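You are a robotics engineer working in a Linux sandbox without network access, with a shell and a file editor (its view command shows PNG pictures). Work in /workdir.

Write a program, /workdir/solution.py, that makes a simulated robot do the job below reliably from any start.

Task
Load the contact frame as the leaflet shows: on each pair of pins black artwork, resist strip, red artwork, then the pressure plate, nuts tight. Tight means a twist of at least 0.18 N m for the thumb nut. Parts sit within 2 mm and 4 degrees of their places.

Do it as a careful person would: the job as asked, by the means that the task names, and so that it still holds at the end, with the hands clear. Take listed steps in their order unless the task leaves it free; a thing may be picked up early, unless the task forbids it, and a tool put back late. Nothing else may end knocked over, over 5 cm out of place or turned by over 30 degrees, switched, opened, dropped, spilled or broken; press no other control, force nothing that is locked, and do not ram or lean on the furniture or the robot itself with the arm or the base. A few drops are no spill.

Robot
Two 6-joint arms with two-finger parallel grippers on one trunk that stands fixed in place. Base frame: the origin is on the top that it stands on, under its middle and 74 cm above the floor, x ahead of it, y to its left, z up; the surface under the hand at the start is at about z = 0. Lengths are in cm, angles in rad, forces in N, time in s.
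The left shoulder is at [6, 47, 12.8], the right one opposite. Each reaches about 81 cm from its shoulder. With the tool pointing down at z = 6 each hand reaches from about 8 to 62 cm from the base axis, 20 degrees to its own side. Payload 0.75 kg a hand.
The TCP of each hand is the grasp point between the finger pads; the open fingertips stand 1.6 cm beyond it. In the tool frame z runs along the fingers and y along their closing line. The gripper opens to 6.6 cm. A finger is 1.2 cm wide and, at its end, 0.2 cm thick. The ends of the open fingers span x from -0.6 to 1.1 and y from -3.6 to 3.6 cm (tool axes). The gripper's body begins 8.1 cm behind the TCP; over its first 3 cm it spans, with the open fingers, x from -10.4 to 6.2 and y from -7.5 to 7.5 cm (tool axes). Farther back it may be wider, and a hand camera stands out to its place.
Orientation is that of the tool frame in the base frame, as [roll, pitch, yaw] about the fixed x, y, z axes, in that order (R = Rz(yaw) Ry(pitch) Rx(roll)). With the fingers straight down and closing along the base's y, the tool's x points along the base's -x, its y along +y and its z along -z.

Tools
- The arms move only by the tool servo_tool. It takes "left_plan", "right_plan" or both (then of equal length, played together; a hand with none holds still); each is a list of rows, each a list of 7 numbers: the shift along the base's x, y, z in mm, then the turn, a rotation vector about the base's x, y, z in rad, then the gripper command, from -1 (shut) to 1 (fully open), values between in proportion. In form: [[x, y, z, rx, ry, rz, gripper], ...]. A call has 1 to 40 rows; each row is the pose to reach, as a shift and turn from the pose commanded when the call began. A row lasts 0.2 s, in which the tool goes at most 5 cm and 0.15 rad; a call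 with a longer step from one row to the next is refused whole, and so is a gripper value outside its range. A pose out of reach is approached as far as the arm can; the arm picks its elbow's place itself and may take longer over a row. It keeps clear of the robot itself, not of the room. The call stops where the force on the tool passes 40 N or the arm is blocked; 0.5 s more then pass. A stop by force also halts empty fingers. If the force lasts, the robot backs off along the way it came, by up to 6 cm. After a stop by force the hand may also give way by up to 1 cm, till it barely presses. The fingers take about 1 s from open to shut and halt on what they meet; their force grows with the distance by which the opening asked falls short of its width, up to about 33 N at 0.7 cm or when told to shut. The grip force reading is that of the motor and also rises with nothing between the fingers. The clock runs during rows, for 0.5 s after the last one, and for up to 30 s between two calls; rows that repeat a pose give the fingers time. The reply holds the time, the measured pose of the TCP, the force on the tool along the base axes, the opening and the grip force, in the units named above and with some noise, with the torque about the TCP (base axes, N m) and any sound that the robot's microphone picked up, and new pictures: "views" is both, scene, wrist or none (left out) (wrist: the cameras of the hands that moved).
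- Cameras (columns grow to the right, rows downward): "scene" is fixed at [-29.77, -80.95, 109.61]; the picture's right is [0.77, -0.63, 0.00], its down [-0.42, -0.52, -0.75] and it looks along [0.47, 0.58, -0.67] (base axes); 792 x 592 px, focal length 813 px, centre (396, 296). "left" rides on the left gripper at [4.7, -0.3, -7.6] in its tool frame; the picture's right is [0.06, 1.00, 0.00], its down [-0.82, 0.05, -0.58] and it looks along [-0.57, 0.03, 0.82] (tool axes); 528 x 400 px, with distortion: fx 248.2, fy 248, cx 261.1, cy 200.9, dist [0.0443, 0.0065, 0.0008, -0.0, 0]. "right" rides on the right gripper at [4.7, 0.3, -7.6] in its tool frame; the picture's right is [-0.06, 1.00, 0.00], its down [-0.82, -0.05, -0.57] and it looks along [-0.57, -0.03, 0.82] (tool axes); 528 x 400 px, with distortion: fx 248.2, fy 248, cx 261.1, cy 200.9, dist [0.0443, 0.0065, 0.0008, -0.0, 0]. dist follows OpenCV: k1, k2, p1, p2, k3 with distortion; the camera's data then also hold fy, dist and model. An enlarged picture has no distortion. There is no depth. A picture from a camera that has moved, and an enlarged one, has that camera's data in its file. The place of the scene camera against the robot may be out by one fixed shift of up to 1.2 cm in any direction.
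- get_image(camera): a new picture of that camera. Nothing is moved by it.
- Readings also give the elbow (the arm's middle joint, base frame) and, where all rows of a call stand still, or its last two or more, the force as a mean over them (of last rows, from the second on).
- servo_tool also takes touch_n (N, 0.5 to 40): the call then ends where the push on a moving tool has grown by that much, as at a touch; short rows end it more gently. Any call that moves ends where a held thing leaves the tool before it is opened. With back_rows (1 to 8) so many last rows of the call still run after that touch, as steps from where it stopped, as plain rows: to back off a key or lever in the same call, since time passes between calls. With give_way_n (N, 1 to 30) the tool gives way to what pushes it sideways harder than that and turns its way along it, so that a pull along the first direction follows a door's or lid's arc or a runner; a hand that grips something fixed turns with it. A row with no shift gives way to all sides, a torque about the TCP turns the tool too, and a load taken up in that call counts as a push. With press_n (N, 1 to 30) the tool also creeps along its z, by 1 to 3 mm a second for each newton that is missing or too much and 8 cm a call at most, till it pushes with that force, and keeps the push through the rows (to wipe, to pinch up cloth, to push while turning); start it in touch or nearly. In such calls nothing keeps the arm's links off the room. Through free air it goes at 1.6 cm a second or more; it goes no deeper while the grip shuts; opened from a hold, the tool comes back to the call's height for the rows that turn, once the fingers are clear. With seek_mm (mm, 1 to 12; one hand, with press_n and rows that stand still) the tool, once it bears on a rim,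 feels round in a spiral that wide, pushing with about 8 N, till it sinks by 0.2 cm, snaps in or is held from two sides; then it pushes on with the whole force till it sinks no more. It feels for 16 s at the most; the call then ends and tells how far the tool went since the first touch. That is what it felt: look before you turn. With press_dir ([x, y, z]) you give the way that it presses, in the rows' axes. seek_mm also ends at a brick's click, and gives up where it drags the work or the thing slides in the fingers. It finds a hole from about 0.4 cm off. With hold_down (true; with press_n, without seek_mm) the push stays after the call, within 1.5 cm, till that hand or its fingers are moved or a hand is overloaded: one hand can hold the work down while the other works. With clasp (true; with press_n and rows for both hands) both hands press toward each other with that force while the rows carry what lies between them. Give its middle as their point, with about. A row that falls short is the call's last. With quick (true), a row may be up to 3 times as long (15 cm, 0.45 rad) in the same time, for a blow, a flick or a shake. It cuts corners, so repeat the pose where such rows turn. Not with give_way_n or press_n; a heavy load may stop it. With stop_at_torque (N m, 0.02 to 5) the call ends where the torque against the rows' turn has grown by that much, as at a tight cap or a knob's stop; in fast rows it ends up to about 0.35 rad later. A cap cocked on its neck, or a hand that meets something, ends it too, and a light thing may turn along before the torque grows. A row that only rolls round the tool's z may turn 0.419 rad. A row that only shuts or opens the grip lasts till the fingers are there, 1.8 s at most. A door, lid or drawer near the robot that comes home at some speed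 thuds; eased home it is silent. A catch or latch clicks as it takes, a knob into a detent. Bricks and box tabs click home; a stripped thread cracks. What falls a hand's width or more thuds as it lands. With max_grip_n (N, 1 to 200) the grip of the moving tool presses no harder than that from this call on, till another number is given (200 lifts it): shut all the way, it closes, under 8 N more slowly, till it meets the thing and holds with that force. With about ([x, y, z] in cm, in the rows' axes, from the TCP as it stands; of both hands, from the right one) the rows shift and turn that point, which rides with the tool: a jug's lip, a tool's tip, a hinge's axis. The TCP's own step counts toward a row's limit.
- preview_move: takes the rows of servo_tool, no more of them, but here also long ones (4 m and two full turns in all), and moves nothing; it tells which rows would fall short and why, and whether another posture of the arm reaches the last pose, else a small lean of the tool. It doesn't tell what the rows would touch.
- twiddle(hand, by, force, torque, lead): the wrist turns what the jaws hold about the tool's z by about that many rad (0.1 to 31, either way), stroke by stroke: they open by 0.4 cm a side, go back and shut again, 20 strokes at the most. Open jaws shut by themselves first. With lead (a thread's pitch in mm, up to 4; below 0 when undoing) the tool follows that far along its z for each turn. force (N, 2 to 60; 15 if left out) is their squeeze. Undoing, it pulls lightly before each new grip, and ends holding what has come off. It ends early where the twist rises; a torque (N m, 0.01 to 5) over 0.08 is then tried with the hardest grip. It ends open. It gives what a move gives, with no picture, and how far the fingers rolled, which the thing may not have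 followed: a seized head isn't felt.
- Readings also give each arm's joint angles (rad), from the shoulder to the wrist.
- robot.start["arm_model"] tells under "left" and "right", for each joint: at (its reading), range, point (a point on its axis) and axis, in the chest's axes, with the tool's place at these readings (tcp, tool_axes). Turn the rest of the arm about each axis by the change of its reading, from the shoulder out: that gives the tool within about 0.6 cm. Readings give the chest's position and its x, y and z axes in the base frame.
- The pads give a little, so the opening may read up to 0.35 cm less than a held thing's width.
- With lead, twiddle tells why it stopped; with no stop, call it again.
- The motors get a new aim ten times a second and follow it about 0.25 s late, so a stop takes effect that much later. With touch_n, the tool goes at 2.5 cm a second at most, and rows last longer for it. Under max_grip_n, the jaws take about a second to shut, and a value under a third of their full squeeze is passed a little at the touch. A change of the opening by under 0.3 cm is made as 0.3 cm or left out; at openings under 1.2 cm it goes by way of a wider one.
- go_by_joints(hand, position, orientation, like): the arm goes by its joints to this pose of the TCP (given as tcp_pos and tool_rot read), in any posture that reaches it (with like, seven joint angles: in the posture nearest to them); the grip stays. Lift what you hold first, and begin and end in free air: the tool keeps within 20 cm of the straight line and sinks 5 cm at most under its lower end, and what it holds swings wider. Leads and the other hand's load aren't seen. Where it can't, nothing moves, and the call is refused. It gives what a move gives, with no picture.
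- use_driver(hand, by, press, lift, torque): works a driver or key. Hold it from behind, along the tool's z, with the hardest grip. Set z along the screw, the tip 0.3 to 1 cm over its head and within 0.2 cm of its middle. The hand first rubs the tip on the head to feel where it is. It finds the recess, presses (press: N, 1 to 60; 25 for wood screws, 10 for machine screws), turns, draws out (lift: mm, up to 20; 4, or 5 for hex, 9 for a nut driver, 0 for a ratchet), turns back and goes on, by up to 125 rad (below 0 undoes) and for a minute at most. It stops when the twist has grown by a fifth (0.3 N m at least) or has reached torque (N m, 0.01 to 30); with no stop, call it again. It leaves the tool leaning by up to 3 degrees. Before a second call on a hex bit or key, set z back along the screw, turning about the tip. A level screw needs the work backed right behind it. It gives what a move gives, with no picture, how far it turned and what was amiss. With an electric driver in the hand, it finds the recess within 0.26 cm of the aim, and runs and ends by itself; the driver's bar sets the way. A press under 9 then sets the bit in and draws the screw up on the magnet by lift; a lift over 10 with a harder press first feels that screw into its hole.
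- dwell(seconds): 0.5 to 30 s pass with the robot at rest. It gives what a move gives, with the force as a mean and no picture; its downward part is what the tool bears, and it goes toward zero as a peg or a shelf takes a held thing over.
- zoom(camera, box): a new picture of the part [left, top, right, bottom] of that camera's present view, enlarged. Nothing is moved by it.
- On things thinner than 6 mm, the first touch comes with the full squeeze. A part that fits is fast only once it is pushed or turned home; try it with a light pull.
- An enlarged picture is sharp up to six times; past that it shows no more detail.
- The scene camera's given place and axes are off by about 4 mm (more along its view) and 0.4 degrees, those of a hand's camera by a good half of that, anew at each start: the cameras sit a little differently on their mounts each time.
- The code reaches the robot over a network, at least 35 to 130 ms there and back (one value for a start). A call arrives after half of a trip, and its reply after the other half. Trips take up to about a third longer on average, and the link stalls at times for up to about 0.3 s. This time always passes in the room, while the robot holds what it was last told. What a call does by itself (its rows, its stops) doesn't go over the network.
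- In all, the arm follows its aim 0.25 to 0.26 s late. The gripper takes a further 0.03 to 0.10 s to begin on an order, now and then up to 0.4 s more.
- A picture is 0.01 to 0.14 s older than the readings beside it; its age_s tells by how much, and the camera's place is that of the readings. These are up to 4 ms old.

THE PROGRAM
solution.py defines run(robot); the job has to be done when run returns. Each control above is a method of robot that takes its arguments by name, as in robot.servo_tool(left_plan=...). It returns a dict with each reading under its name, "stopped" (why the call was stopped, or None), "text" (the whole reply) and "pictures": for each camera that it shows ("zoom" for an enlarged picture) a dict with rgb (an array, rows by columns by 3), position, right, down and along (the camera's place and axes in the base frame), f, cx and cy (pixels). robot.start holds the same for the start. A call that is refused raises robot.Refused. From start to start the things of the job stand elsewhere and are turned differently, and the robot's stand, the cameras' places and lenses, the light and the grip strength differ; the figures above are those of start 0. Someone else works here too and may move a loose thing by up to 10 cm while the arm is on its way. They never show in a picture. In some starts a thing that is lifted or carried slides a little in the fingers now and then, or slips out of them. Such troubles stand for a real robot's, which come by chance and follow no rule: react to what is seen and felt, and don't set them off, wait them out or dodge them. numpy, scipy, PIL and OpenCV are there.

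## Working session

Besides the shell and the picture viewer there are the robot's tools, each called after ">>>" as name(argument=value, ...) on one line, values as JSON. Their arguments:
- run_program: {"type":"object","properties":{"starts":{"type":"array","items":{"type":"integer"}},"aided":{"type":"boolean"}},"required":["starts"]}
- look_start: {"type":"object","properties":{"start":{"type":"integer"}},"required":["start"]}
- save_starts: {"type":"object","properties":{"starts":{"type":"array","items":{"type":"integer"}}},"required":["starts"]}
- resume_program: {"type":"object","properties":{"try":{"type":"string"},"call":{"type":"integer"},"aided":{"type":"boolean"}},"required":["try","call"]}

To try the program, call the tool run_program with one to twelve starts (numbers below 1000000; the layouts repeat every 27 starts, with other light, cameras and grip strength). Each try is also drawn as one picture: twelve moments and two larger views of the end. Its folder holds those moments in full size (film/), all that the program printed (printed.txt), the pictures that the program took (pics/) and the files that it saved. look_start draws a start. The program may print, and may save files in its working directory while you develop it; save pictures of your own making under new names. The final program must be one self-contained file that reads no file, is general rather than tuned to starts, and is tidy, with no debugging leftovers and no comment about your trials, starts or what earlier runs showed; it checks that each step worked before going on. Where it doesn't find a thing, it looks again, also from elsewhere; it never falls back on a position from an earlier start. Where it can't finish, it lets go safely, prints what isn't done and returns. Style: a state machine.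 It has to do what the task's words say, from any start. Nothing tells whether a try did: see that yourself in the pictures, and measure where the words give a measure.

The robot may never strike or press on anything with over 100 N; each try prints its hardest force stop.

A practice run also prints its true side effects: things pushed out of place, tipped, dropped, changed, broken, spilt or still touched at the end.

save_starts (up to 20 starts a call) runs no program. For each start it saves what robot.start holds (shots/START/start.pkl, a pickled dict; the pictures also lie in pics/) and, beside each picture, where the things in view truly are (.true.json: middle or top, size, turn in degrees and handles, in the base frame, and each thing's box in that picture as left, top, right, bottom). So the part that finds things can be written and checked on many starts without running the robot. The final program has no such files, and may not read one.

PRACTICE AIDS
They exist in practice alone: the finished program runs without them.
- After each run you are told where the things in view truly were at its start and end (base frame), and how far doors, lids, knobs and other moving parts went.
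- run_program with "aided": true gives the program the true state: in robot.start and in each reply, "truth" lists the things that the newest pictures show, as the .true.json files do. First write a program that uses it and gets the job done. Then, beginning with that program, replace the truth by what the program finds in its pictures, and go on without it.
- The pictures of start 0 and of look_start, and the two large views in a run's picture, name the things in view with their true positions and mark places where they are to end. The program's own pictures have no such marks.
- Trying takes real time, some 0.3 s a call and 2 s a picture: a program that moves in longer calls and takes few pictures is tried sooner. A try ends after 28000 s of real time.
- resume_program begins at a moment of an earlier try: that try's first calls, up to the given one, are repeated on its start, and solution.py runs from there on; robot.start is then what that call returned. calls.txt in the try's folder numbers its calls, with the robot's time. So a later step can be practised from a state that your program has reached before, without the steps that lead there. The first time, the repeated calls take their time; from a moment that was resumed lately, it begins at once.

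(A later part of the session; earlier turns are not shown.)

View /workdir/runs/124_start1059/film.png

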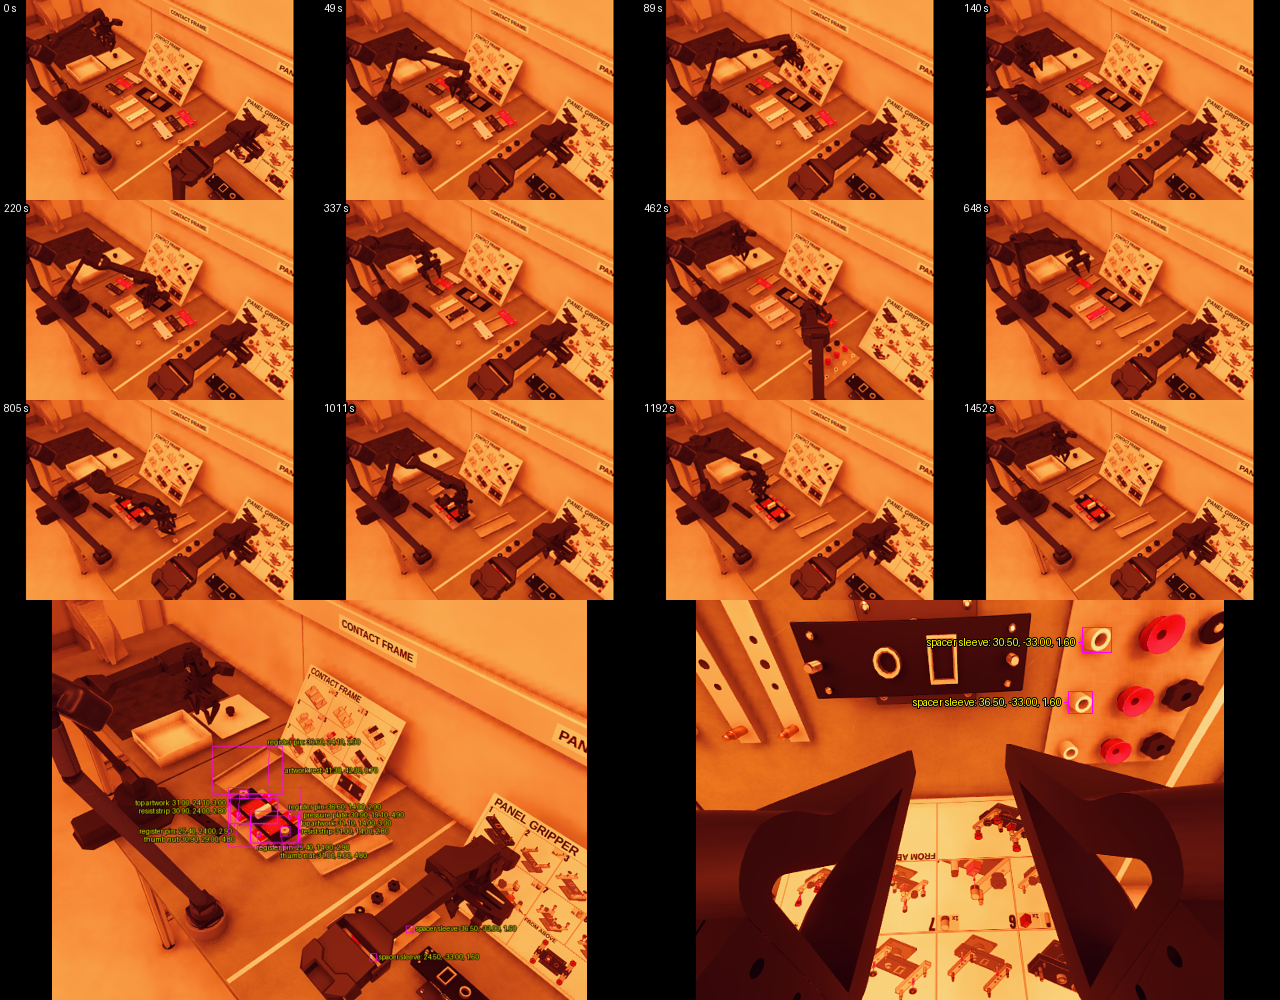

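>>> run_program(starts=[1070,1071,1072,1074,1076,1077,1078,1079,1080,1081,1082,1083])

```text
start 1070: the program ran to its end; ended at 1188 s after 957 calls; force stops 0; side effects: none; picture: runs/125_start1070/film.png
truly, at the start (base frame, cm): register pin middle [24.2, 49.0, 2.1], turned 77.0 degrees; register pin middle [23.3, 45.1, 2.1], turned 77.0 degrees; register pin middle [22.4, 41.2, 2.1], turned 77.0 degrees; register pin middle [21.6, 37.3, 2.1], turned 77.0 degrees; bottom artwork middle [31.5, 44.2, 1.6], turned 2.0 degrees; resist strip middle [47.5, 44.7, 1.5], turned 2.0 degrees; top artwork middle [39.5, 44.4, 1.6], turned 2.0 degrees; bottom artwork middle [36.7, -4.7, 1.6], turned -8.0 degrees; resist strip middle [28.8, -3.5, 1.5], turned -8.0 degrees; top artwork middle [44.6, -5.8, 1.6], turned -8.0 degrees; pressure plate middle [45.2, 16.8, 1.7], turned -91.0 degrees; thumb nut middle [19.2, -12.4, 0.8], turned 170.0 degrees; thumb nut middle [25.2, -15.5, 0.8], turned 158.0 degrees; leaflet middle [59.9, -51.0, 13.3], turned -90.0 degrees; spacer sleeve middle [42.5, -33.0, 1.6], turned 90.0 degrees; spacer sleeve middle [36.5, -33.0, 1.6], turned 90.0 degrees
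truly, at the end (base frame, cm): register pin middle [25.4, 24.1, 2.9], turned 11.0 degrees; register pin middle [25.4, 14.1, 2.9], turned 11.0 degrees; register pin middle [36.6, 14.0, 2.9], turned 39.0 degrees; register pin middle [36.6, 24.0, 2.9], turned 79.0 degrees; bottom artwork middle [31.0, 24.1, 2.5], turned 90.0 degrees; resist strip middle [31.0, 24.1, 2.8], turned 90.0 degrees; top artwork middle [31.0, 24.1, 3.0], turned 90.0 degrees; bottom artwork middle [31.0, 14.1, 2.6], turned -90.0 degrees; resist strip middle [31.0, 14.1, 2.8], turned -90.0 degrees; top artwork middle [31.0, 14.1, 3.0], turned -90.0 degrees; pressure plate middle [31.0, 19.0, 4.9], turned 90.0 degrees; thumb nut middle [30.9, 9.0, 4.8], turned 90.0 degrees; thumb nut middle [31.0, 29.0, 4.8], turned -70.0 degrees; artwork rest middle [39.5, 44.4, 0.7], turned -88.0 degrees; register pin holder middle [23.0, 43.2, 0.7], turned -103.0 degrees; spacer sleeve middle [30.5, -33.0, 1.6], turned 90.0 degrees
PICK: the thumb nut is not seen at [ 18.4 -12.3   0. ]
The contact frame is loaded and its nuts are tight.

start 1071: the program ran to its end; ended at 1108 s after 884 calls; force stops 0; side effects: none; picture: runs/125_start1071/film.png
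truly, at the start (base frame, cm): register pin middle [15.9, 38.4, 2.1], turned 98.0 degrees; register pin middle [16.5, 34.4, 2.1], turned 98.0 degrees; register pin middle [17.0, 30.5, 2.1], turned 98.0 degrees; register pin middle [17.6, 26.5, 2.1], turned 98.0 degrees; bottom artwork middle [32.5, 45.4, 1.6], turned -11.0 degrees; resist strip middle [48.2, 42.4, 1.5], turned -11.0 degrees; top artwork middle [40.3, 43.9, 1.6], turned -11.0 degrees; bottom artwork middle [34.4, -3.1, 1.6], turned -3.0 degrees; resist strip middle [26.5, -2.6, 1.5], turned -3.0 degrees; top artwork middle [42.4, -3.5, 1.6], turned -3.0 degrees; pressure plate middle [45.9, 19.4, 1.7], turned -86.0 degrees; thumb nut middle [10.2, 11.0, 0.8], turned -78.0 degrees; thumb nut middle [16.2, 8.3, 0.8], turned -15.0 degrees; leaflet middle [59.9, -51.0, 13.3], turned -90.0 degrees; spacer sleeve middle [42.5, -33.0, 1.6], turned 90.0 degrees; spacer sleeve middle [36.5, -33.0, 1.6], turned 90.0 degrees
truly, at the end (base frame, cm): register pin middle [25.4, 14.0, 2.9], turned 75.0 degrees; register pin middle [36.6, 14.0, 2.9], turned 132.0 degrees; register pin middle [25.4, 24.0, 2.9], turned 132.0 degrees; register pin middle [36.6, 24.0, 2.9], turned 128.0 degrees; bottom artwork middle [31.0, 23.9, 2.5], turned -90.0 degrees; resist strip middle [31.0, 23.9, 2.8], turned -90.0 degrees; top artwork middle [31.1, 23.9, 3.0], turned -90.0 degrees; resist strip middle [31.0, 14.0, 2.8], turned -90.0 degrees; top artwork middle [31.0, 14.0, 3.0], turned -90.0 degrees; pressure plate middle [31.0, 19.0, 4.9], turned 90.0 degrees; thumb nut middle [31.0, 29.0, 4.8], turned 157.0 degrees; thumb nut middle [31.0, 9.0, 4.8], turned -7.0 degrees; artwork rest middle [40.3, 43.9, 0.7],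 turned -101.0 degrees; spacer sleeve middle [30.5, -33.0, 1.6], turned 90.0 degrees; spacer sleeve middle [36.5, -33.0, 1.6], turned 90.0 degrees; spacer sleeve middle [24.5, -33.0, 1.6], turned 90.0 degrees
The contact frame is loaded and its nuts are tight.

start 1072: the program ran to its end; ended at 1372 s after 1059 calls; force stops 0; side effects: none; picture: runs/125_start1072/film.png
truly, at the start (base frame, cm): register pin middle [23.3, 50.8, 2.1], turned 77.0 degrees; register pin middle [22.4, 46.9, 2.1], turned 77.0 degrees; register pin middle [21.5, 43.0, 2.1], turned 77.0 degrees; register pin middle [20.7, 39.1, 2.1], turned 77.0 degrees; bottom artwork middle [33.5, 43.8, 1.6], turned -7.0 degrees; resist strip middle [49.4, 41.7, 1.5], turned -7.0 degrees; top artwork middle [41.5, 42.7, 1.6], turned -7.0 degrees; bottom artwork middle [41.7, -2.7, 1.6], turned 5.0 degrees; resist strip middle [33.7, -3.4, 1.5], turned 5.0 degrees; top artwork middle [49.6, -2.0, 1.6], turned 5.0 degrees; pressure plate middle [46.6, 18.9, 1.7], turned -98.0 degrees; thumb nut middle [12.4, 13.1, 0.8], turned -115.0 degrees; thumb nut middle [46.1, -14.2, 0.8], turned -153.0 degrees; artwork rest middle [41.7, -2.7, 0.7], turned -85.0 degrees; contact frame base middle [31.0, 19.0, 2.7], turned -90.0 degrees; thick washer middle [30.5, -22.0, 1.8], turned 90.0 degrees
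truly, at the end (base frame, cm): register pin middle [36.6, 24.0, 2.9], turned 34.0 degrees; register pin middle [36.6, 14.0, 2.9], turned 34.0 degrees; register pin middle [25.4, 14.0, 2.9], turned -9.0 degrees; register pin middle [25.4, 24.0, 2.9], turned 56.0 degrees; bottom artwork middle [31.0, 24.0, 2.5], turned -90.0 degrees; resist strip middle [31.0, 24.0, 2.8], turned -90.0 degrees; top artwork middle [31.0, 24.0, 3.0], turned -90.0 degrees; resist strip middle [31.0, 14.1, 2.8], turned -90.0 degrees; top artwork middle [30.9, 14.1, 3.0], turned -90.0 degrees; pressure plate middle [31.0, 19.0, 4.9], turned 90.0 degrees; thumb nut middle [31.0, 9.0, 4.8], turned -98.0 degrees; thumb nut middle [31.0, 29.0, 4.8], turned 135.0 degrees; artwork rest middle [41.5, 42.7, 0.7], turned -97.0 degrees; register pin holder middle [21.6, 45.0, 0.7], turned -102.0 degrees; spacer sleeve middle [36.5, -33.0, 1.6], turned 90.0 degrees; leaflet middle [59.9, -51.0, 13.3], turned -90.0 degrees
PICK: the pressure plate is not seen at [46.8 19.2  0. ]
The contact frame is loaded and its nuts are tight.

start 1074: the program ran to its end; ended at 1222 s after 956 calls; force stops 0; side effects: none; picture: runs/125_start1074/film.png
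truly, at the start (base frame, cm): register pin middle [19.8, 36.4, 2.1], turned 84.0 degrees; register pin middle [19.4, 32.4, 2.1], turned 84.0 degrees; register pin middle [19.0, 28.4, 2.1], turned 84.0 degrees; register pin middle [18.6, 24.4, 2.1], turned 84.0 degrees; bottom artwork middle [31.8, 45.4, 1.6], turned 0.0 degrees; resist strip middle [47.8, 45.5, 1.5], turned 0.0 degrees; top artwork middle [39.8, 45.5, 1.6], turned 0.0 degrees; bottom artwork middle [40.1, -5.9, 1.6], turned -2.0 degrees; resist strip middle [32.1, -5.6, 1.5], turned -2.0 degrees; top artwork middle [48.1, -6.2, 1.6], turned -2.0 degrees; pressure plate middle [46.6, 17.3, 1.7], turned -99.0 degrees; thumb nut middle [25.3, -11.3, 0.8], turned 10.0 degrees; thumb nut middle [10.4, -1.7, 0.8], turned 143.0 degrees; leaflet middle [59.9, -51.0, 13.3], turned -90.0 degrees; spacer sleeve middle [42.5, -33.0, 1.6], turned 90.0 degrees; spacer sleeve middle [36.5, -33.0, 1.6], turned 90.0 degrees
truly, at the end (base frame, cm): register pin middle [25.4, 14.0, 2.9], turned 56.0 degrees; register pin middle [36.6, 14.0, 2.9], turned 134.0 degrees; register pin middle [25.4, 24.0, 2.9], turned 146.0 degrees; register pin middle [36.6, 24.0, 2.9], turned 146.0 degrees; bottom artwork middle [31.0, 24.0, 2.5], turned -90.0 degrees; resist strip middle [31.0, 24.0, 2.8], turned -90.0 degrees; top artwork middle [31.0, 24.0, 3.0], turned 90.0 degrees; bottom artwork middle [30.9, 13.9, 2.6], turned 90.0 degrees; resist strip middle [30.9, 13.9, 2.8], turned -90.0 degrees; top artwork middle [31.0, 13.9, 3.0], turned 90.0 degrees; pressure plate middle [30.9, 18.9, 4.9], turned 90.0 degrees; thumb nut middle [31.0, 9.0, 4.8], turned -89.0 degrees; thumb nut middle [31.0, 29.0, 4.8], turned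 -23.0 degrees; artwork rest middle [39.8, 45.5, 0.7], turned -90.0 degrees; spacer sleeve middle [36.5, -33.0, 1.6], turned 90.0 degrees; spacer sleeve middle [30.5, -33.0, 1.6], turned 90.0 degrees
PICK: the red artwork has left the fingers
The contact frame is loaded and its nuts are tight.

start 1076: the program ran to its end; ended at 1161 s after 898 calls; force stops 0; side effects: none; picture: runs/125_start1076/film.png
truly, at the start (base frame, cm): register pin middle [19.0, 35.2, 2.1], turned 81.0 degrees; register pin middle [18.3, 31.2, 2.1], turned 81.0 degrees; register pin middle [17.7, 27.2, 2.1], turned 81.0 degrees; register pin middle [17.1, 23.3, 2.1], turned 81.0 degrees; bottom artwork middle [34.2, 46.5, 1.6], turned 1.0 degrees; resist strip middle [50.2, 46.7, 1.5], turned 1.0 degrees; top artwork middle [42.2, 46.6, 1.6], turned 1.0 degrees; bottom artwork middle [34.7, -3.7, 1.6], turned -5.0 degrees; resist strip middle [26.7, -3.0, 1.5], turned -5.0 degrees; top artwork middle [42.7, -4.5, 1.6], turned -5.0 degrees; pressure plate middle [47.6, 21.4, 1.7], turned -91.0 degrees; thumb nut middle [20.0, -12.0, 0.8], turned 93.0 degrees; thumb nut middle [49.8, -5.2, 0.8], turned -8.0 degrees; leaflet middle [59.9, -51.0, 13.3], turned -90.0 degrees; spacer sleeve middle [42.5, -33.0, 1.6], turned 90.0 degrees; spacer sleeve middle [36.5, -33.0, 1.6], turned 90.0 degrees
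truly, at the end (base frame, cm): register pin middle [25.4, 14.0, 2.9], turned 124.0 degrees; register pin middle [36.6, 14.0, 2.9], turned 136.0 degrees; register pin middle [25.4, 24.0, 2.9], turned 136.0 degrees; register pin middle [36.6, 24.0, 2.9], turned 120.0 degrees; bottom artwork middle [31.0, 24.0, 2.5], turned -90.0 degrees; resist strip middle [31.0, 24.0, 2.8], turned 90.0 degrees; top artwork middle [31.0, 24.0, 3.0], turned 90.0 degrees; bottom artwork middle [31.0, 13.9, 2.6], turned -90.0 degrees; resist strip middle [31.0, 13.9, 2.8], turned -90.0 degrees; top artwork middle [31.0, 14.0, 3.0], turned -90.0 degrees; pressure plate middle [31.0, 19.0, 4.9], turned 90.0 degrees; thumb nut middle [31.0, 29.0, 4.8], turned -88.0 degrees; thumb nut middle [31.0, 9.0, 4.8], turned 20.0 degrees; artwork rest middle [42.2, 46.6, 0.7], turned -89.0 degrees; spacer sleeve middle [30.5, -33.0, 1.6], turned 90.0 degrees; spacer sleeve middle [36.5, -33.0, 1.6], turned 90.0 degrees
The contact frame is loaded and its nuts are tight.

start 1077: the program ran to its end; ended at 1294 s after 1050 calls; force stops 0; side effects: none; picture: runs/125_start1077/film.png
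truly, at the start (base frame, cm): register pin middle [24.4, 50.2, 2.1], turned 70.0 degrees; register pin middle [23.0, 46.4, 2.1], turned 70.0 degrees; register pin middle [21.6, 42.6, 2.1], turned 70.0 degrees; register pin middle [20.3, 38.9, 2.1], turned 70.0 degrees; bottom artwork middle [33.1, 46.1, 1.6], turned -7.0 degrees; resist strip middle [49.0, 44.1, 1.5], turned -7.0 degrees; top artwork middle [41.0, 45.1, 1.6], turned -7.0 degrees; bottom artwork middle [40.5, -4.5, 1.6], turned 0.0 degrees; resist strip middle [32.5, -4.5, 1.5], turned 0.0 degrees; top artwork middle [48.5, -4.5, 1.6], turned 0.0 degrees; pressure plate middle [45.9, 15.9, 1.7], turned -87.0 degrees; thumb nut middle [17.5, 28.2, 0.8], turned -168.0 degrees; thumb nut middle [43.1, -15.7, 0.8], turned 124.0 degrees; leaflet middle [59.9, -51.0, 13.3], turned -90.0 degrees; spacer sleeve middle [42.5, -33.0, 1.6], turned 90.0 degrees; spacer sleeve middle [36.5, -33.0, 1.6], turned 90.0 degrees
truly, at the end (base frame, cm): register pin middle [36.6, 24.0, 2.9], turned 32.0 degrees; register pin middle [36.6, 14.0, 2.9], turned 34.0 degrees; register pin middle [25.4, 13.9, 2.9], turned 34.0 degrees; register pin middle [25.4, 23.9, 2.9], turned 56.0 degrees; bottom artwork middle [30.9, 23.9, 2.5], turned -90.0 degrees; resist strip middle [31.0, 23.9, 2.8], turned -90.0 degrees; top artwork middle [31.0, 23.9, 3.0], turned -90.0 degrees; bottom artwork middle [31.0, 13.9, 2.6], turned -90.0 degrees; resist strip middle [31.1, 14.0, 2.8], turned -90.0 degrees; top artwork middle [31.0, 13.9, 3.0], turned 90.0 degrees; pressure plate middle [30.9, 18.9, 4.9], turned 90.0 degrees; thumb nut middle [31.0, 9.0, 4.8], turned -118.0 degrees; thumb nut middle [31.0, 29.0, 4.8], turned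 47.0 degrees; artwork rest middle [41.0, 45.1, 0.7], turned -97.0 degrees; register pin holder middle [22.3, 44.5, 0.7], turned -110.0 degrees; spacer sleeve middle [36.5, -33.0, 1.6], turned 90.0 degrees
The contact frame is loaded and its nuts are tight.

start 1078: the program ran to its end; ended at 2150 s after 1495 calls; force stops 0; side effects: none; picture: runs/125_start1078/film.png
truly, at the start (base frame, cm): register pin middle [14.0, 37.0, 2.1], turned 55.0 degrees; register pin middle [11.7, 33.7, 2.1], turned 55.0 degrees; register pin middle [9.4, 30.4, 2.1], turned 55.0 degrees; register pin middle [7.1, 27.2, 2.1], turned 55.0 degrees; bottom artwork middle [32.5, 42.5, 1.6], turned 0.0 degrees; resist strip middle [48.5, 42.5, 1.5], turned 0.0 degrees; top artwork middle [40.5, 42.5, 1.6], turned 0.0 degrees; bottom artwork middle [39.4, -9.5, 1.6], turned 1.0 degrees; resist strip middle [31.4, -9.7, 1.5], turned 1.0 degrees; top artwork middle [47.4, -9.3, 1.6], turned 1.0 degrees; pressure plate middle [46.6, 21.9, 1.7], turned -86.0 degrees; thumb nut middle [18.3, 19.9, 0.8], turned -27.0 degrees; thumb nut middle [25.8, 1.4, 0.8], turned 79.0 degrees; artwork rest middle [39.4, -9.5, 0.7], turned -89.0 degrees; contact frame base middle [31.0, 19.0, 2.7], turned -90.0 degrees; thick washer middle [30.5, -22.0, 1.8], turned 90.0 degrees
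truly, at the end (base frame, cm): register pin middle [25.4, 14.0, 2.9], turned 34.0 degrees; register pin middle [36.6, 14.0, 2.9], turned 56.0 degrees; register pin middle [25.4, 24.0, 2.9], turned 41.0 degrees; register pin middle [36.6, 24.0, 2.9], turned 11.0 degrees; bottom artwork middle [31.1, 24.0, 2.5], turned -90.0 degrees; resist strip middle [31.1, 24.0, 2.8], turned 90.0 degrees; top artwork middle [31.1, 24.0, 3.0], turned -90.0 degrees; resist strip middle [31.0, 13.9, 2.8], turned -90.0 degrees; top artwork middle [31.0, 13.9, 3.0], turned 90.0 degrees; pressure plate middle [30.9, 19.0, 4.9], turned 90.0 degrees; thumb nut middle [31.0, 29.0, 4.8], turned -96.0 degrees; thumb nut middle [31.0, 9.0, 4.8], turned 72.0 degrees; artwork rest middle [40.5, 42.5, 0.7], turned -90.0 degrees; spacer sleeve middle [30.5, -33.0, 1.6], turned 90.0 degrees; spacer sleeve middle [36.5, -33.0, 1.6], turned 90.0 degrees; spacer sleeve middle [24.5, -33.0, 1.6], turned 90.0 degrees
PICK: the black artwork is not seen at [32.5 41.9  1.4]
PICK: the black artwork is not seen at [32.4 41.8  1.4]
PICK: the black artwork is not seen at [32.5 41.9  1.4]
LAY_DOWN: the right hand stopped: stopped in row 3 (right hand): the held thing left the tool; the commanded pose is now the measured one
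The contact frame is loaded and its nuts are tight.

start 1079: the program ran to its end; ended at 1102 s after 898 calls; force stops 0; side effects: none; picture: runs/125_start1079/film.png
truly, at the start (base frame, cm): register pin middle [15.6, 36.2, 2.1], turned 81.0 degrees; register pin middle [14.9, 32.3, 2.1], turned 81.0 degrees; register pin middle [14.3, 28.3, 2.1], turned 81.0 degrees; register pin middle [13.6, 24.4, 2.1], turned 81.0 degrees; bottom artwork middle [32.2, 41.2, 1.6], turned 1.0 degrees; resist strip middle [48.2, 41.3, 1.5], turned 1.0 degrees; top artwork middle [40.2, 41.2, 1.6], turned 1.0 degrees; bottom artwork middle [38.2, -7.1, 1.6], turned 13.0 degrees; resist strip middle [30.4, -8.9, 1.5], turned 13.0 degrees; top artwork middle [46.0, -5.4, 1.6], turned 13.0 degrees; pressure plate middle [47.4, 19.8, 1.7], turned -96.0 degrees; thumb nut middle [22.6, 2.5, 0.8], turned 56.0 degrees; thumb nut middle [12.1, 15.0, 0.8], turned 116.0 degrees; leaflet middle [59.9, -51.0, 13.3], turned -90.0 degrees; spacer sleeve middle [42.5, -33.0, 1.6], turned 90.0 degrees; spacer sleeve middle [36.5, -33.0, 1.6], turned 90.0 degrees
truly, at the end (base frame, cm): register pin middle [25.4, 14.0, 2.9], turned 56.0 degrees; register pin middle [36.6, 14.0, 2.9], turned 91.0 degrees; register pin middle [25.4, 24.0, 2.9], turned 87.0 degrees; register pin middle [36.6, 24.0, 2.9], turned 92.0 degrees; bottom artwork middle [31.0, 23.9, 2.5], turned -90.0 degrees; resist strip middle [31.0, 23.9, 2.8], turned 90.0 degrees; top artwork middle [31.0, 24.0, 3.0], turned 90.0 degrees; bottom artwork middle [31.0, 14.0, 2.6], turned -90.0 degrees; resist strip middle [31.0, 13.9, 2.8], turned -90.0 degrees; top artwork middle [31.0,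 13.9, 3.0], turned -90.0 degrees; pressure plate middle [31.0, 18.9, 4.9], turned 90.0 degrees; thumb nut middle [31.0, 9.0, 4.8], turned 44.0 degrees; thumb nut middle [31.0, 29.0, 4.8], turned 30.0 degrees; artwork rest middle [40.2, 41.2, 0.7], turned -89.0 degrees; spacer sleeve middle [30.5, -33.0, 1.6], turned 90.0 degrees; spacer sleeve middle [36.5, -33.0, 1.6], turned 90.0 degrees
The contact frame is loaded and its nuts are tight.

start 1080: the program ran to its end; ended at 1218 s after 918 calls; force stops 0; side effects: none; picture: runs/125_start1080/film.png
truly, at the start (base frame, cm): register pin middle [18.6, 39.7, 2.1], turned 84.0 degrees; register pin middle [18.1, 35.7, 2.1], turned 84.0 degrees; register pin middle [17.7, 31.7, 2.1], turned 84.0 degrees; bottom artwork middle [32.3, 40.2, 1.6], turned 8.0 degrees; resist strip middle [48.2, 42.5, 1.5], turned 8.0 degrees; top artwork middle [40.3, 41.4, 1.6], turned 8.0 degrees; bottom artwork middle [38.1, -6.3, 1.6], turned -22.0 degrees; resist strip middle [30.7, -3.3, 1.5], turned -22.0 degrees; top artwork middle [45.5, -9.3, 1.6], turned -22.0 degrees; pressure plate middle [47.8, 19.4, 1.7], turned -87.0 degrees; thumb nut middle [16.1, -6.4, 0.8], turned -75.0 degrees; thumb nut middle [17.9, 14.1, 0.8], turned 142.0 degrees; artwork rest middle [38.1, -6.3, 0.7], turned -112.0 degrees; artwork rest middle [40.3, 41.4, 0.7], turned -82.0 degrees; contact frame base middle [31.0, 19.0, 2.7], turned -90.0 degrees; thick washer middle [30.5, -22.0, 1.8], turned 90.0 degrees
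truly, at the end (base frame, cm): register pin middle [25.4, 14.0, 2.9], turned 31.0 degrees; register pin middle [36.6, 14.0, 2.9], turned 56.0 degrees; register pin middle [25.4, 24.0, 2.9], turned 79.0 degrees; register pin middle [36.6, 24.0, 2.9], turned 101.0 degrees; bottom artwork middle [31.0, 24.0, 2.5], turned -90.0 degrees; resist strip middle [31.0, 24.0, 2.8], turned 90.0 degrees; top artwork middle [31.1, 23.9, 3.0], turned -90.0 degrees; bottom artwork middle [31.0, 14.0, 2.6], turned -90.0 degrees; resist strip middle [31.0, 14.0, 2.8], turned -90.0 degrees; top artwork middle [31.0, 13.9, 3.0], turned 90.0 degrees; pressure plate middle [31.0, 19.0, 4.9], turned 90.0 degrees; thumb nut middle [31.0, 29.0, 4.8], turned 158.0 degrees; thumb nut middle [31.0, 9.0, 4.8], turned -179.0 degrees; artwork rest middle [40.3, 41.4, 0.7], turned -82.0 degrees; spacer sleeve middle [30.5, -33.0, 1.6], turned 90.0 degrees; spacer sleeve middle [36.5, -33.0, 1.6], turned 90.0 degrees
The contact frame is loaded and its nuts are tight.

start 1081: the program ran to its end; ended at 1165 s after 913 calls; force stops 0; side effects: none; picture: runs/125_start1081/film.png
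truly, at the start (base frame, cm): register pin middle [23.0, 50.1, 2.1], turned 76.0 degrees; register pin middle [22.0, 46.2, 2.1], turned 76.0 degrees; register pin middle [21.1, 42.3, 2.1], turned 76.0 degrees; register pin middle [20.1, 38.4, 2.1], turned 76.0 degrees; bottom artwork middle [32.6, 41.4, 1.6], turned 0.0 degrees; resist strip middle [48.6, 41.5, 1.5], turned 0.0 degrees; top artwork middle [40.6, 41.4, 1.6], turned 0.0 degrees; bottom artwork middle [38.1, -4.8, 1.6], turned -8.0 degrees; resist strip middle [30.2, -3.6, 1.5], turned -8.0 degrees; top artwork middle [46.0, -6.0, 1.6], turned -8.0 degrees; pressure plate middle [46.1, 19.2, 1.7], turned -90.0 degrees; thumb nut middle [34.1, -15.4, 0.8], turned -124.0 degrees; thumb nut middle [16.7, -3.8, 0.8], turned 78.0 degrees; leaflet middle [59.9, -51.0, 13.3], turned -90.0 degrees; spacer sleeve middle [42.5, -33.0, 1.6], turned 90.0 degrees; spacer sleeve middle [36.5, -33.0, 1.6], turned 90.0 degrees
truly, at the end (base frame, cm): register pin middle [36.6, 24.0, 2.9], turned 34.0 degrees; register pin middle [25.4, 24.0, 2.9], turned 34.0 degrees; register pin middle [25.4, 14.0, 2.9], turned 34.0 degrees; register pin middle [36.6, 14.0, 2.9], turned 56.0 degrees; bottom artwork middle [31.0, 24.1, 2.5], turned -90.0 degrees; resist strip middle [31.0, 24.1, 2.8], turned -90.0 degrees; top artwork middle [30.9, 24.0, 3.0], turned 90.0 degrees; resist strip middle [31.1, 13.9, 2.8], turned -90.0 degrees; top artwork middle [31.1, 13.9, 3.0], turned -90.0 degrees; pressure plate middle [31.0, 19.0, 4.9], turned 90.0 degrees; thumb nut middle [31.0, 29.0, 4.8], turned 163.0 degrees; thumb nut middle [31.0, 9.0, 4.8], turned 40.0 degrees; register pin holder middle [21.6, 44.2, 0.7], turned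 -103.0 degrees; artwork rest middle [40.6, 41.4, 0.7], turned -90.0 degrees; spacer sleeve middle [30.5, -33.0, 1.6], turned 90.0 degrees; spacer sleeve middle [36.5, -33.0, 1.6], turned 90.0 degrees
The contact frame is loaded and its nuts are tight.

start 1082: the program ran to its end; ended at 1186 s after 968 calls; force stops 0; side effects: none; picture: runs/125_start1082/film.png
truly, at the start (base frame, cm): register pin middle [18.3, 41.0, 2.1], turned 75.0 degrees; register pin middle [17.3, 37.2, 2.1], turned 75.0 degrees; register pin middle [16.2, 33.3, 2.1], turned 75.0 degrees; register pin middle [15.2, 29.5, 2.1], turned 75.0 degrees; bottom artwork middle [32.7, 39.4, 1.6], turned -1.0 degrees; resist strip middle [48.7, 39.2, 1.5], turned -1.0 degrees; top artwork middle [40.7, 39.3, 1.6], turned -1.0 degrees; bottom artwork middle [39.8, -6.3, 1.6], turned -19.0 degrees; resist strip middle [32.3, -3.7, 1.5], turned -19.0 degrees; top artwork middle [47.4, -8.9, 1.6], turned -19.0 degrees; pressure plate middle [46.3, 16.3, 1.7], turned -94.0 degrees; thumb nut middle [9.8, -4.4, 0.8], turned -136.0 degrees; thumb nut middle [15.8, 14.4, 0.8], turned -17.0 degrees; leaflet middle [59.9, -51.0, 13.3], turned -90.0 degrees; spacer sleeve middle [42.5, -33.0, 1.6], turned 90.0 degrees; spacer sleeve middle [36.5, -33.0, 1.6], turned 90.0 degrees
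truly, at the end (base frame, cm): register pin middle [25.4, 14.0, 2.9], turned 44.0 degrees; register pin middle [36.6, 14.0, 2.9], turned 79.0 degrees; register pin middle [25.4, 24.0, 2.9], turned 89.0 degrees; register pin middle [36.6, 24.0, 2.9], turned 101.0 degrees; bottom artwork middle [30.9, 24.0, 2.5], turned -90.0 degrees; resist strip middle [31.0, 24.1, 2.8], turned 90.0 degrees; top artwork middle [30.9, 14.0, 3.0], turned -90.0 degrees; bottom artwork middle [30.9, 13.9, 2.6], turned -90.0 degrees; resist strip middle [31.0, 13.9, 2.8], turned -90.0 degrees; top artwork middle [31.0, 24.0, 3.0], turned 90.0 degrees; pressure plate middle [31.0, 18.9, 4.9], turned 90.0 degrees; thumb nut middle [30.9, 29.0, 4.7], turned 172.0 degrees; thumb nut middle [31.0, 9.0, 4.8], turned 87.0 degrees; artwork rest middle [40.7, 39.3, 0.7], turned -91.0 degrees; spacer sleeve middle [30.5, -33.0, 1.6], turned 90.0 degrees; spacer sleeve middle [36.5, -33.0, 1.6], turned 90.0 degrees
The contact frame is loaded and its nuts are tight.

start 1083: the program ran to its end; ended at 1199 s after 962 calls; force stops 0; side effects: none; picture: runs/125_start1083/film.png
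truly, at the start (base frame, cm): register pin middle [18.6, 36.6, 2.1], turned 90.0 degrees; register pin middle [18.5, 32.6, 2.1], turned 90.0 degrees; register pin middle [18.5, 28.6, 2.1], turned 90.0 degrees; register pin middle [18.5, 24.6, 2.1], turned 90.0 degrees; bottom artwork middle [32.5, 43.5, 1.6], turned 2.0 degrees; resist strip middle [48.5, 44.2, 1.5], turned 2.0 degrees; top artwork middle [40.5, 43.8, 1.6], turned 2.0 degrees; bottom artwork middle [40.1, -6.0, 1.6], turned 5.0 degrees; resist strip middle [32.1, -6.7, 1.5], turned 5.0 degrees; top artwork middle [48.1, -5.2, 1.6], turned 5.0 degrees; pressure plate middle [46.4, 16.5, 1.7], turned -85.0 degrees; thumb nut middle [24.7, -15.3, 0.8], turned 8.0 degrees; thumb nut middle [14.9, 16.2, 0.8], turned -157.0 degrees; artwork rest middle [40.1, -6.0, 0.7], turned -85.0 degrees; contact frame base middle [31.0, 19.0, 2.7], turned -90.0 degrees; thick washer middle [30.5, -22.0, 1.8], turned 90.0 degrees
truly, at the end (base frame, cm): register pin middle [25.4, 14.0, 2.9], turned 79.0 degrees; register pin middle [36.6, 14.0, 2.9], turned 134.0 degrees; register pin middle [25.4, 24.0, 2.9], turned 136.0 degrees; register pin middle [36.6, 24.0, 2.9], turned 136.0 degrees; bottom artwork middle [31.0, 24.1, 2.5], turned 90.0 degrees; resist strip middle [31.0, 24.1, 2.8], turned 90.0 degrees; top artwork middle [30.9, 24.1, 3.0], turned 90.0 degrees; bottom artwork middle [31.0, 14.0, 2.6], turned 90.0 degrees; resist strip middle [31.0, 14.0, 2.8], turned -90.0 degrees; top artwork middle [31.0, 14.0, 3.0], turned -90.0 degrees; pressure plate middle [30.9, 19.1, 4.9], turned 90.0 degrees; thumb nut middle [31.0, 29.0, 4.8], turned -16.0 degrees; thumb nut middle [31.0, 9.0, 4.8], turned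 -133.0 degrees; artwork rest middle [40.5, 43.8, 0.7], turned -88.0 degrees; spacer sleeve middle [30.5, -33.0, 1.6], turned 90.0 degrees; spacer sleeve middle [36.5, -33.0, 1.6], turned 90.0 degrees
PICK: the left hand is held off [ 25.8 -13.6   1.8]
The contact frame is loaded and its nuts are tight.
```

```bash
cd /workdir && cat runs/125_start1078/printed.txt; ls runs/125_start1078/pics/*.png | wc -l; ls runs/125_start1078/pics | grep png | grep -v zoom | tr '\n' ' ' | cut -c1-2500; echo; awk 'NR>1{d=$2-p; if(d>9) print $0, d} {p=$2}' runs/125_start1078/calls.txt | head -40
```

```text
PICK: the black artwork is not seen at [32.5 41.9  1.4]
PICK: the black artwork is not seen at [32.4 41.8  1.4]
PICK: the black artwork is not seen at [32.5 41.9  1.4]
LAY_DOWN: the right hand stopped: stopped in row 3 (right hand): the held thing left the tool; the commanded pose is now the measured one
The contact frame is loaded and its nuts are tight.
402
000_left.png 000_right.png 000_scene.png 003_scene.png 008_left.png 013_left.png 019_left.png 025_left.png 031_left.png 037_left.png 043_left.png 050_left.png 057_left.png 063_left.png 070_left.png 075_left.png 080_left.png 085_left.png 091_left.png 096_left.png 1003_left.png 1008_left.png 1011_left.png 1017_left.png 101_left.png 1022_left.png 1027_left.png 102_scene.png 1030_left.png 1037_left.png 1042_left.png 1045_left.png 1049_left.png 1054_left.png 1059_left.png 1062_left.png 1069_left.png 106_left.png 1075_left.png 1078_left.png 1089_left.png 1096_left.png 1100_left.png 1104_left.png 1112_left.png 1118_left.png 111_left.png 1122_left.png 1130_left.png 1135_left.png 1139_left.png 1147_left.png 1153_left.png 1157_left.png 115_left.png 1166_left.png 1172_left.png 1175_left.png 1180_left.png 1188_left.png 1197_left.png 1207_left.png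 120_left.png 1218_left.png 1228_left.png 1243_left.png 124_left.png 1253_left.png 1259_left.png 1262_left.png 1267_left.png 1278_left.png 1290_left.png 1298_left.png 1306_left.png 1316_left.png 1323_left.png 1331_left.png 1346_left.png 1351_left.png 1363_left.png 1369_left.png 1389_left.png 1392_left.png 1397_left.png 1403_left.png 1491_left.png 1494_left.png 1499_left.png 1503_left.png 1516_left.png 1524_left.png 1540_left.png 1544_left.png 1548_left.png 1553_left.png 180_left.png 184_left.png 196_left.png 201_left.png 205_left.png 209_left.png 218_left.png 224_left.png 228_left.png 240_left.png 246_left.png 251_left.png 260_left.png 267_left.png 271_left.png 279_left.png 286_left.png 290_left.png 298_left.png 304_left.png 309_left.png 319_left.png 326_left.png 330_left.png 339_left.png 345_left.png 350_left.png 362_left.png 369_left.png 372_left.png 379_left.png 384_left.png 388_left.png 393_left.png 399_left.png 404_left.png 410_left.png 414_left.png 418_left.png 423_left.png 427_left.png 433_left.png 434_scene.png 438_left.png 442_left.png 447_left.png 451_left.png 455_left.png 460_left.png 461_scene.png 465_left.png 469_left.png 473_left.png 479_left.png 483_left.png 488_left.png 489_scene.png 493_left.png 497_left.png 501_left.png 506_left.png 510_left.png 515_left.png 520_left.png 524_left.png 528_left.png 532_left.png 537_left.png 538_scene.png 542_left.png 546_left.png 550_left.png 555_left.png 559_left.png 563_left.png 564_scene.png 568_left.png 572_left.png 576_left.png 582_left.png 586_left.png 590_left.png 591_scene.png 595_left.png 599_left.png 604_left.png 609_left.png 613_left.png 617_left.png 618_scene.png 62

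1129 1607.5 s servo_tool 11.4
1138 1631.5 s servo_tool 10.2
1147 1659.3 s servo_tool 13.8
1168 1709.5 s servo_tool 9.8
1183 1742.1 s servo_tool 13.8
1217 1813.7 s servo_tool 15.5
1229 1844.2 s servo_tool 14.3
1236 1868.0 s servo_tool 11.3
1244 1893.7 s servo_tool 12.6
1254 1918.6 s servo_tool 10.6
1261 1945.8 s servo_tool 15.4
1283 1979.9 s servo_tool 13
```

View /workdir/runs/125_start1078/film.png

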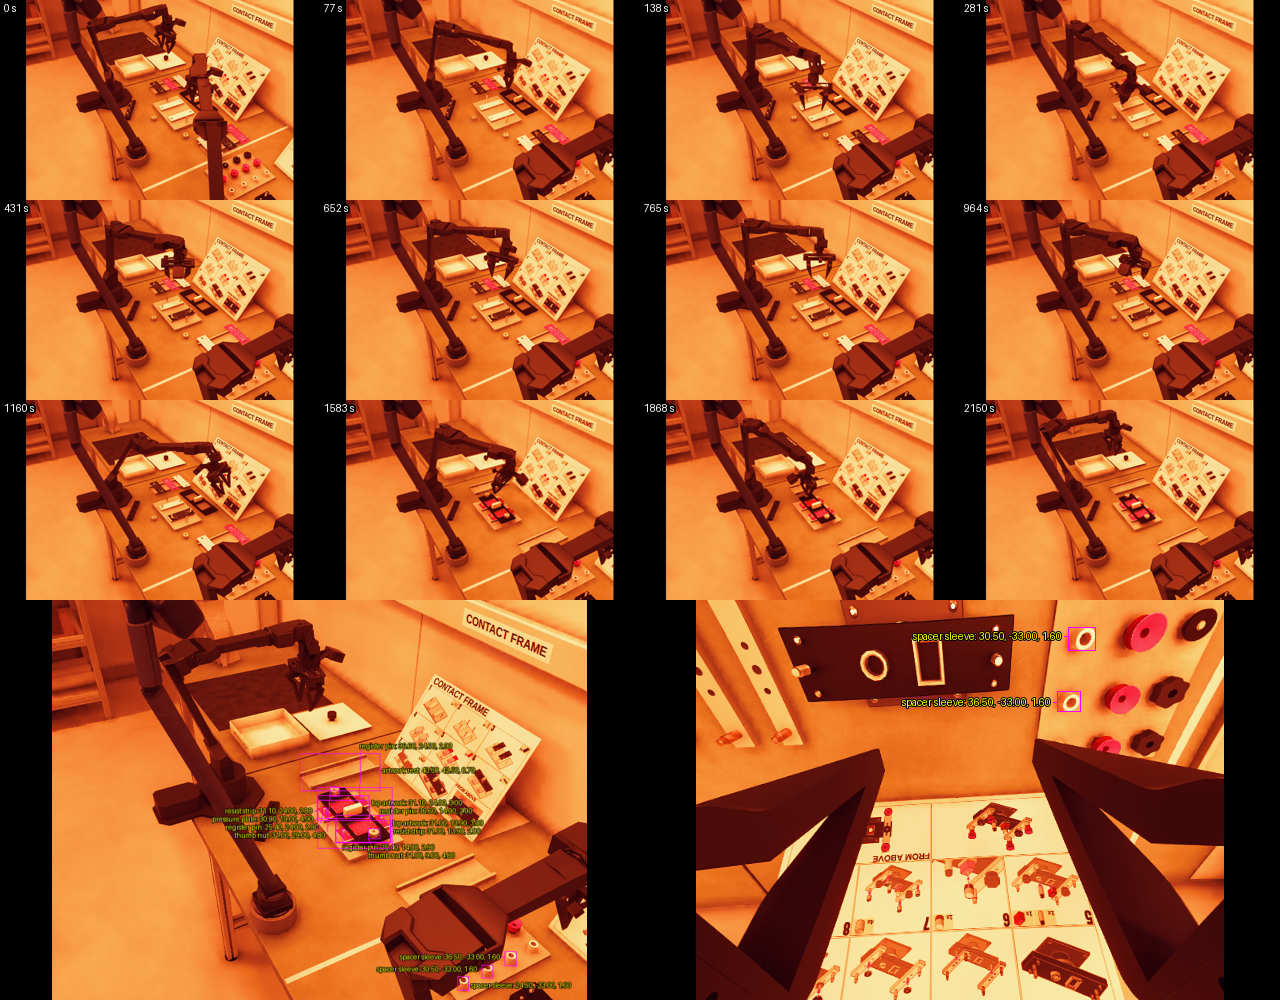

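```bash
cd /workdir && ./mk.sh devlib.py && cp solution.py sol_dev.py && cp final_124.py solution.py; cat off.py | head -40; grep -n "def colour_of" -B2 -A32 src/33_kinds.py src/35_search.py | cut -d- -f2- | cut -c1-140; grep -n "^BLACK\|^DARK\|^RESIST\|^RED_FILM\|^BRIGHT\|^RED " -A2 src/33_kinds.py
python3 - <<'E'
import json,glob,cv2,numpy as np
fs=sorted(glob.glob('runs/125_start1078/pics/*_left.png'),key=lambda f:int(f.split('/')[-1].split('_')[0]))
sel=[]
for f in fs:
    n=int(f.split('/')[-1].split('_')[0])
    if 350<n<960:
        j=json.load(open(f[:-4]+'.json'))
        if j['position'][2]<24 and j['position'][1]>30: sel.append(f); print(n,j['position'])
ims=[cv2.putText(cv2.imread(f),f.split('/')[-1],(5,20),0,.6,(255,255,255),1) for f in sel[:6]]
while len(ims)<6: ims.append(ims[0]*0)
cv2.imwrite('v/m1078.png',np.vstack([np.hstack(ims[:3]),np.hstack(ims[3:])]))
E
```

```text
2110 solution.py
import pickle,sys
exec(open('solution.py').read())
class R:
    Refused=Exception
    def __init__(s,n): s.start=pickle.load(open(f'shots/{n}/start.pkl','rb'))
14-
15-
src/35_search.py:16:def colour_of(view, shape, T):
17-    """Whether the picture is dark, red or bright just inside a shape's outline."""
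18-    colours, light = colours_inside(view, shape, T)
19-    red, green, blue = np.median(colours, axis=0)
20-    if red < 0.75 * light:
21-        return DARK if green < 0.4 * red + 6 else None
22-    if green < 0.55 * red and blue > 0.85 * green - 22:
23-        return RED
24-    return BRIGHT if green > 0.44 * red else None
25-
26-
27-def is_partly_dark(view, shape, T):
28-    colours, light = colours_inside(view, shape, T)
29-    return np.mean(colours[:, 0] < 0.6 * light) > 0.15
30-
31-
32-def at_rest(kind, camera, fit):
33-    """The pose that a fit gives, laid flat along the line of sight where that agrees with it."""
34-    T, eye = camera @ fit.T, camera[:3, 3]
35-    top = apply(T, (0, 0, kind.height))
36-    doubt = norm(top - eye) if kind.holds else np.inf
37-    for rest in kind.rests:
38-        if abs(T[2, 3] - rest) < 0.03 * doubt and tilt_of(T) < 0.004 * doubt:
39-            top = eye + (top - eye) * (eye[2] - rest - kind.height) / (eye[2] - top[2])
40-            return flat_pose(*top[:2], rest, yaw_of(T))
41-    return T
42-
43-
44-class Overhead:
45-    """A part of the bench as one view shows it, redrawn from straight above.
46-
47-    With askew, parts are also sought that have fallen onto other things.
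48-    """
43:BLACK = strip_kind("black artwork", DARK, Strip(DARK, 0.3, (6.7, 2.45), 0.55), 0.78)
44:RESIST = strip_kind("resist strip", BRIGHT, Strip(EITHER, 0.2, (6.75, 2.5), 0.45), 0.88)
45:RED_FILM = strip_kind("red artwork", RED, Strip(RED, 0.3, (6.7, 2.45), 0.55), 0.78)
46-STRIPS = (BLACK, RESIST, RED_FILM)
47-PIN = Kind("register pin", Pin(1.0), Pin.radius, BRIGHT, rests=(Holder.sockets[0][2],),
404 [33.47, 39.58, 19.49]
510 [33.18, 39.52, 19.47]
656 [33.17, 39.39, 19.52]
797 [33.04, 39.61, 19.42]
800 [33.22, 39.41, 12.79]
808 [33.6, 39.42, 14.48]
871 [48.91, 45.93, 18.98]
874 [48.74, 45.99, 12.35]
881 [48.86, 45.88, 13.91]
```

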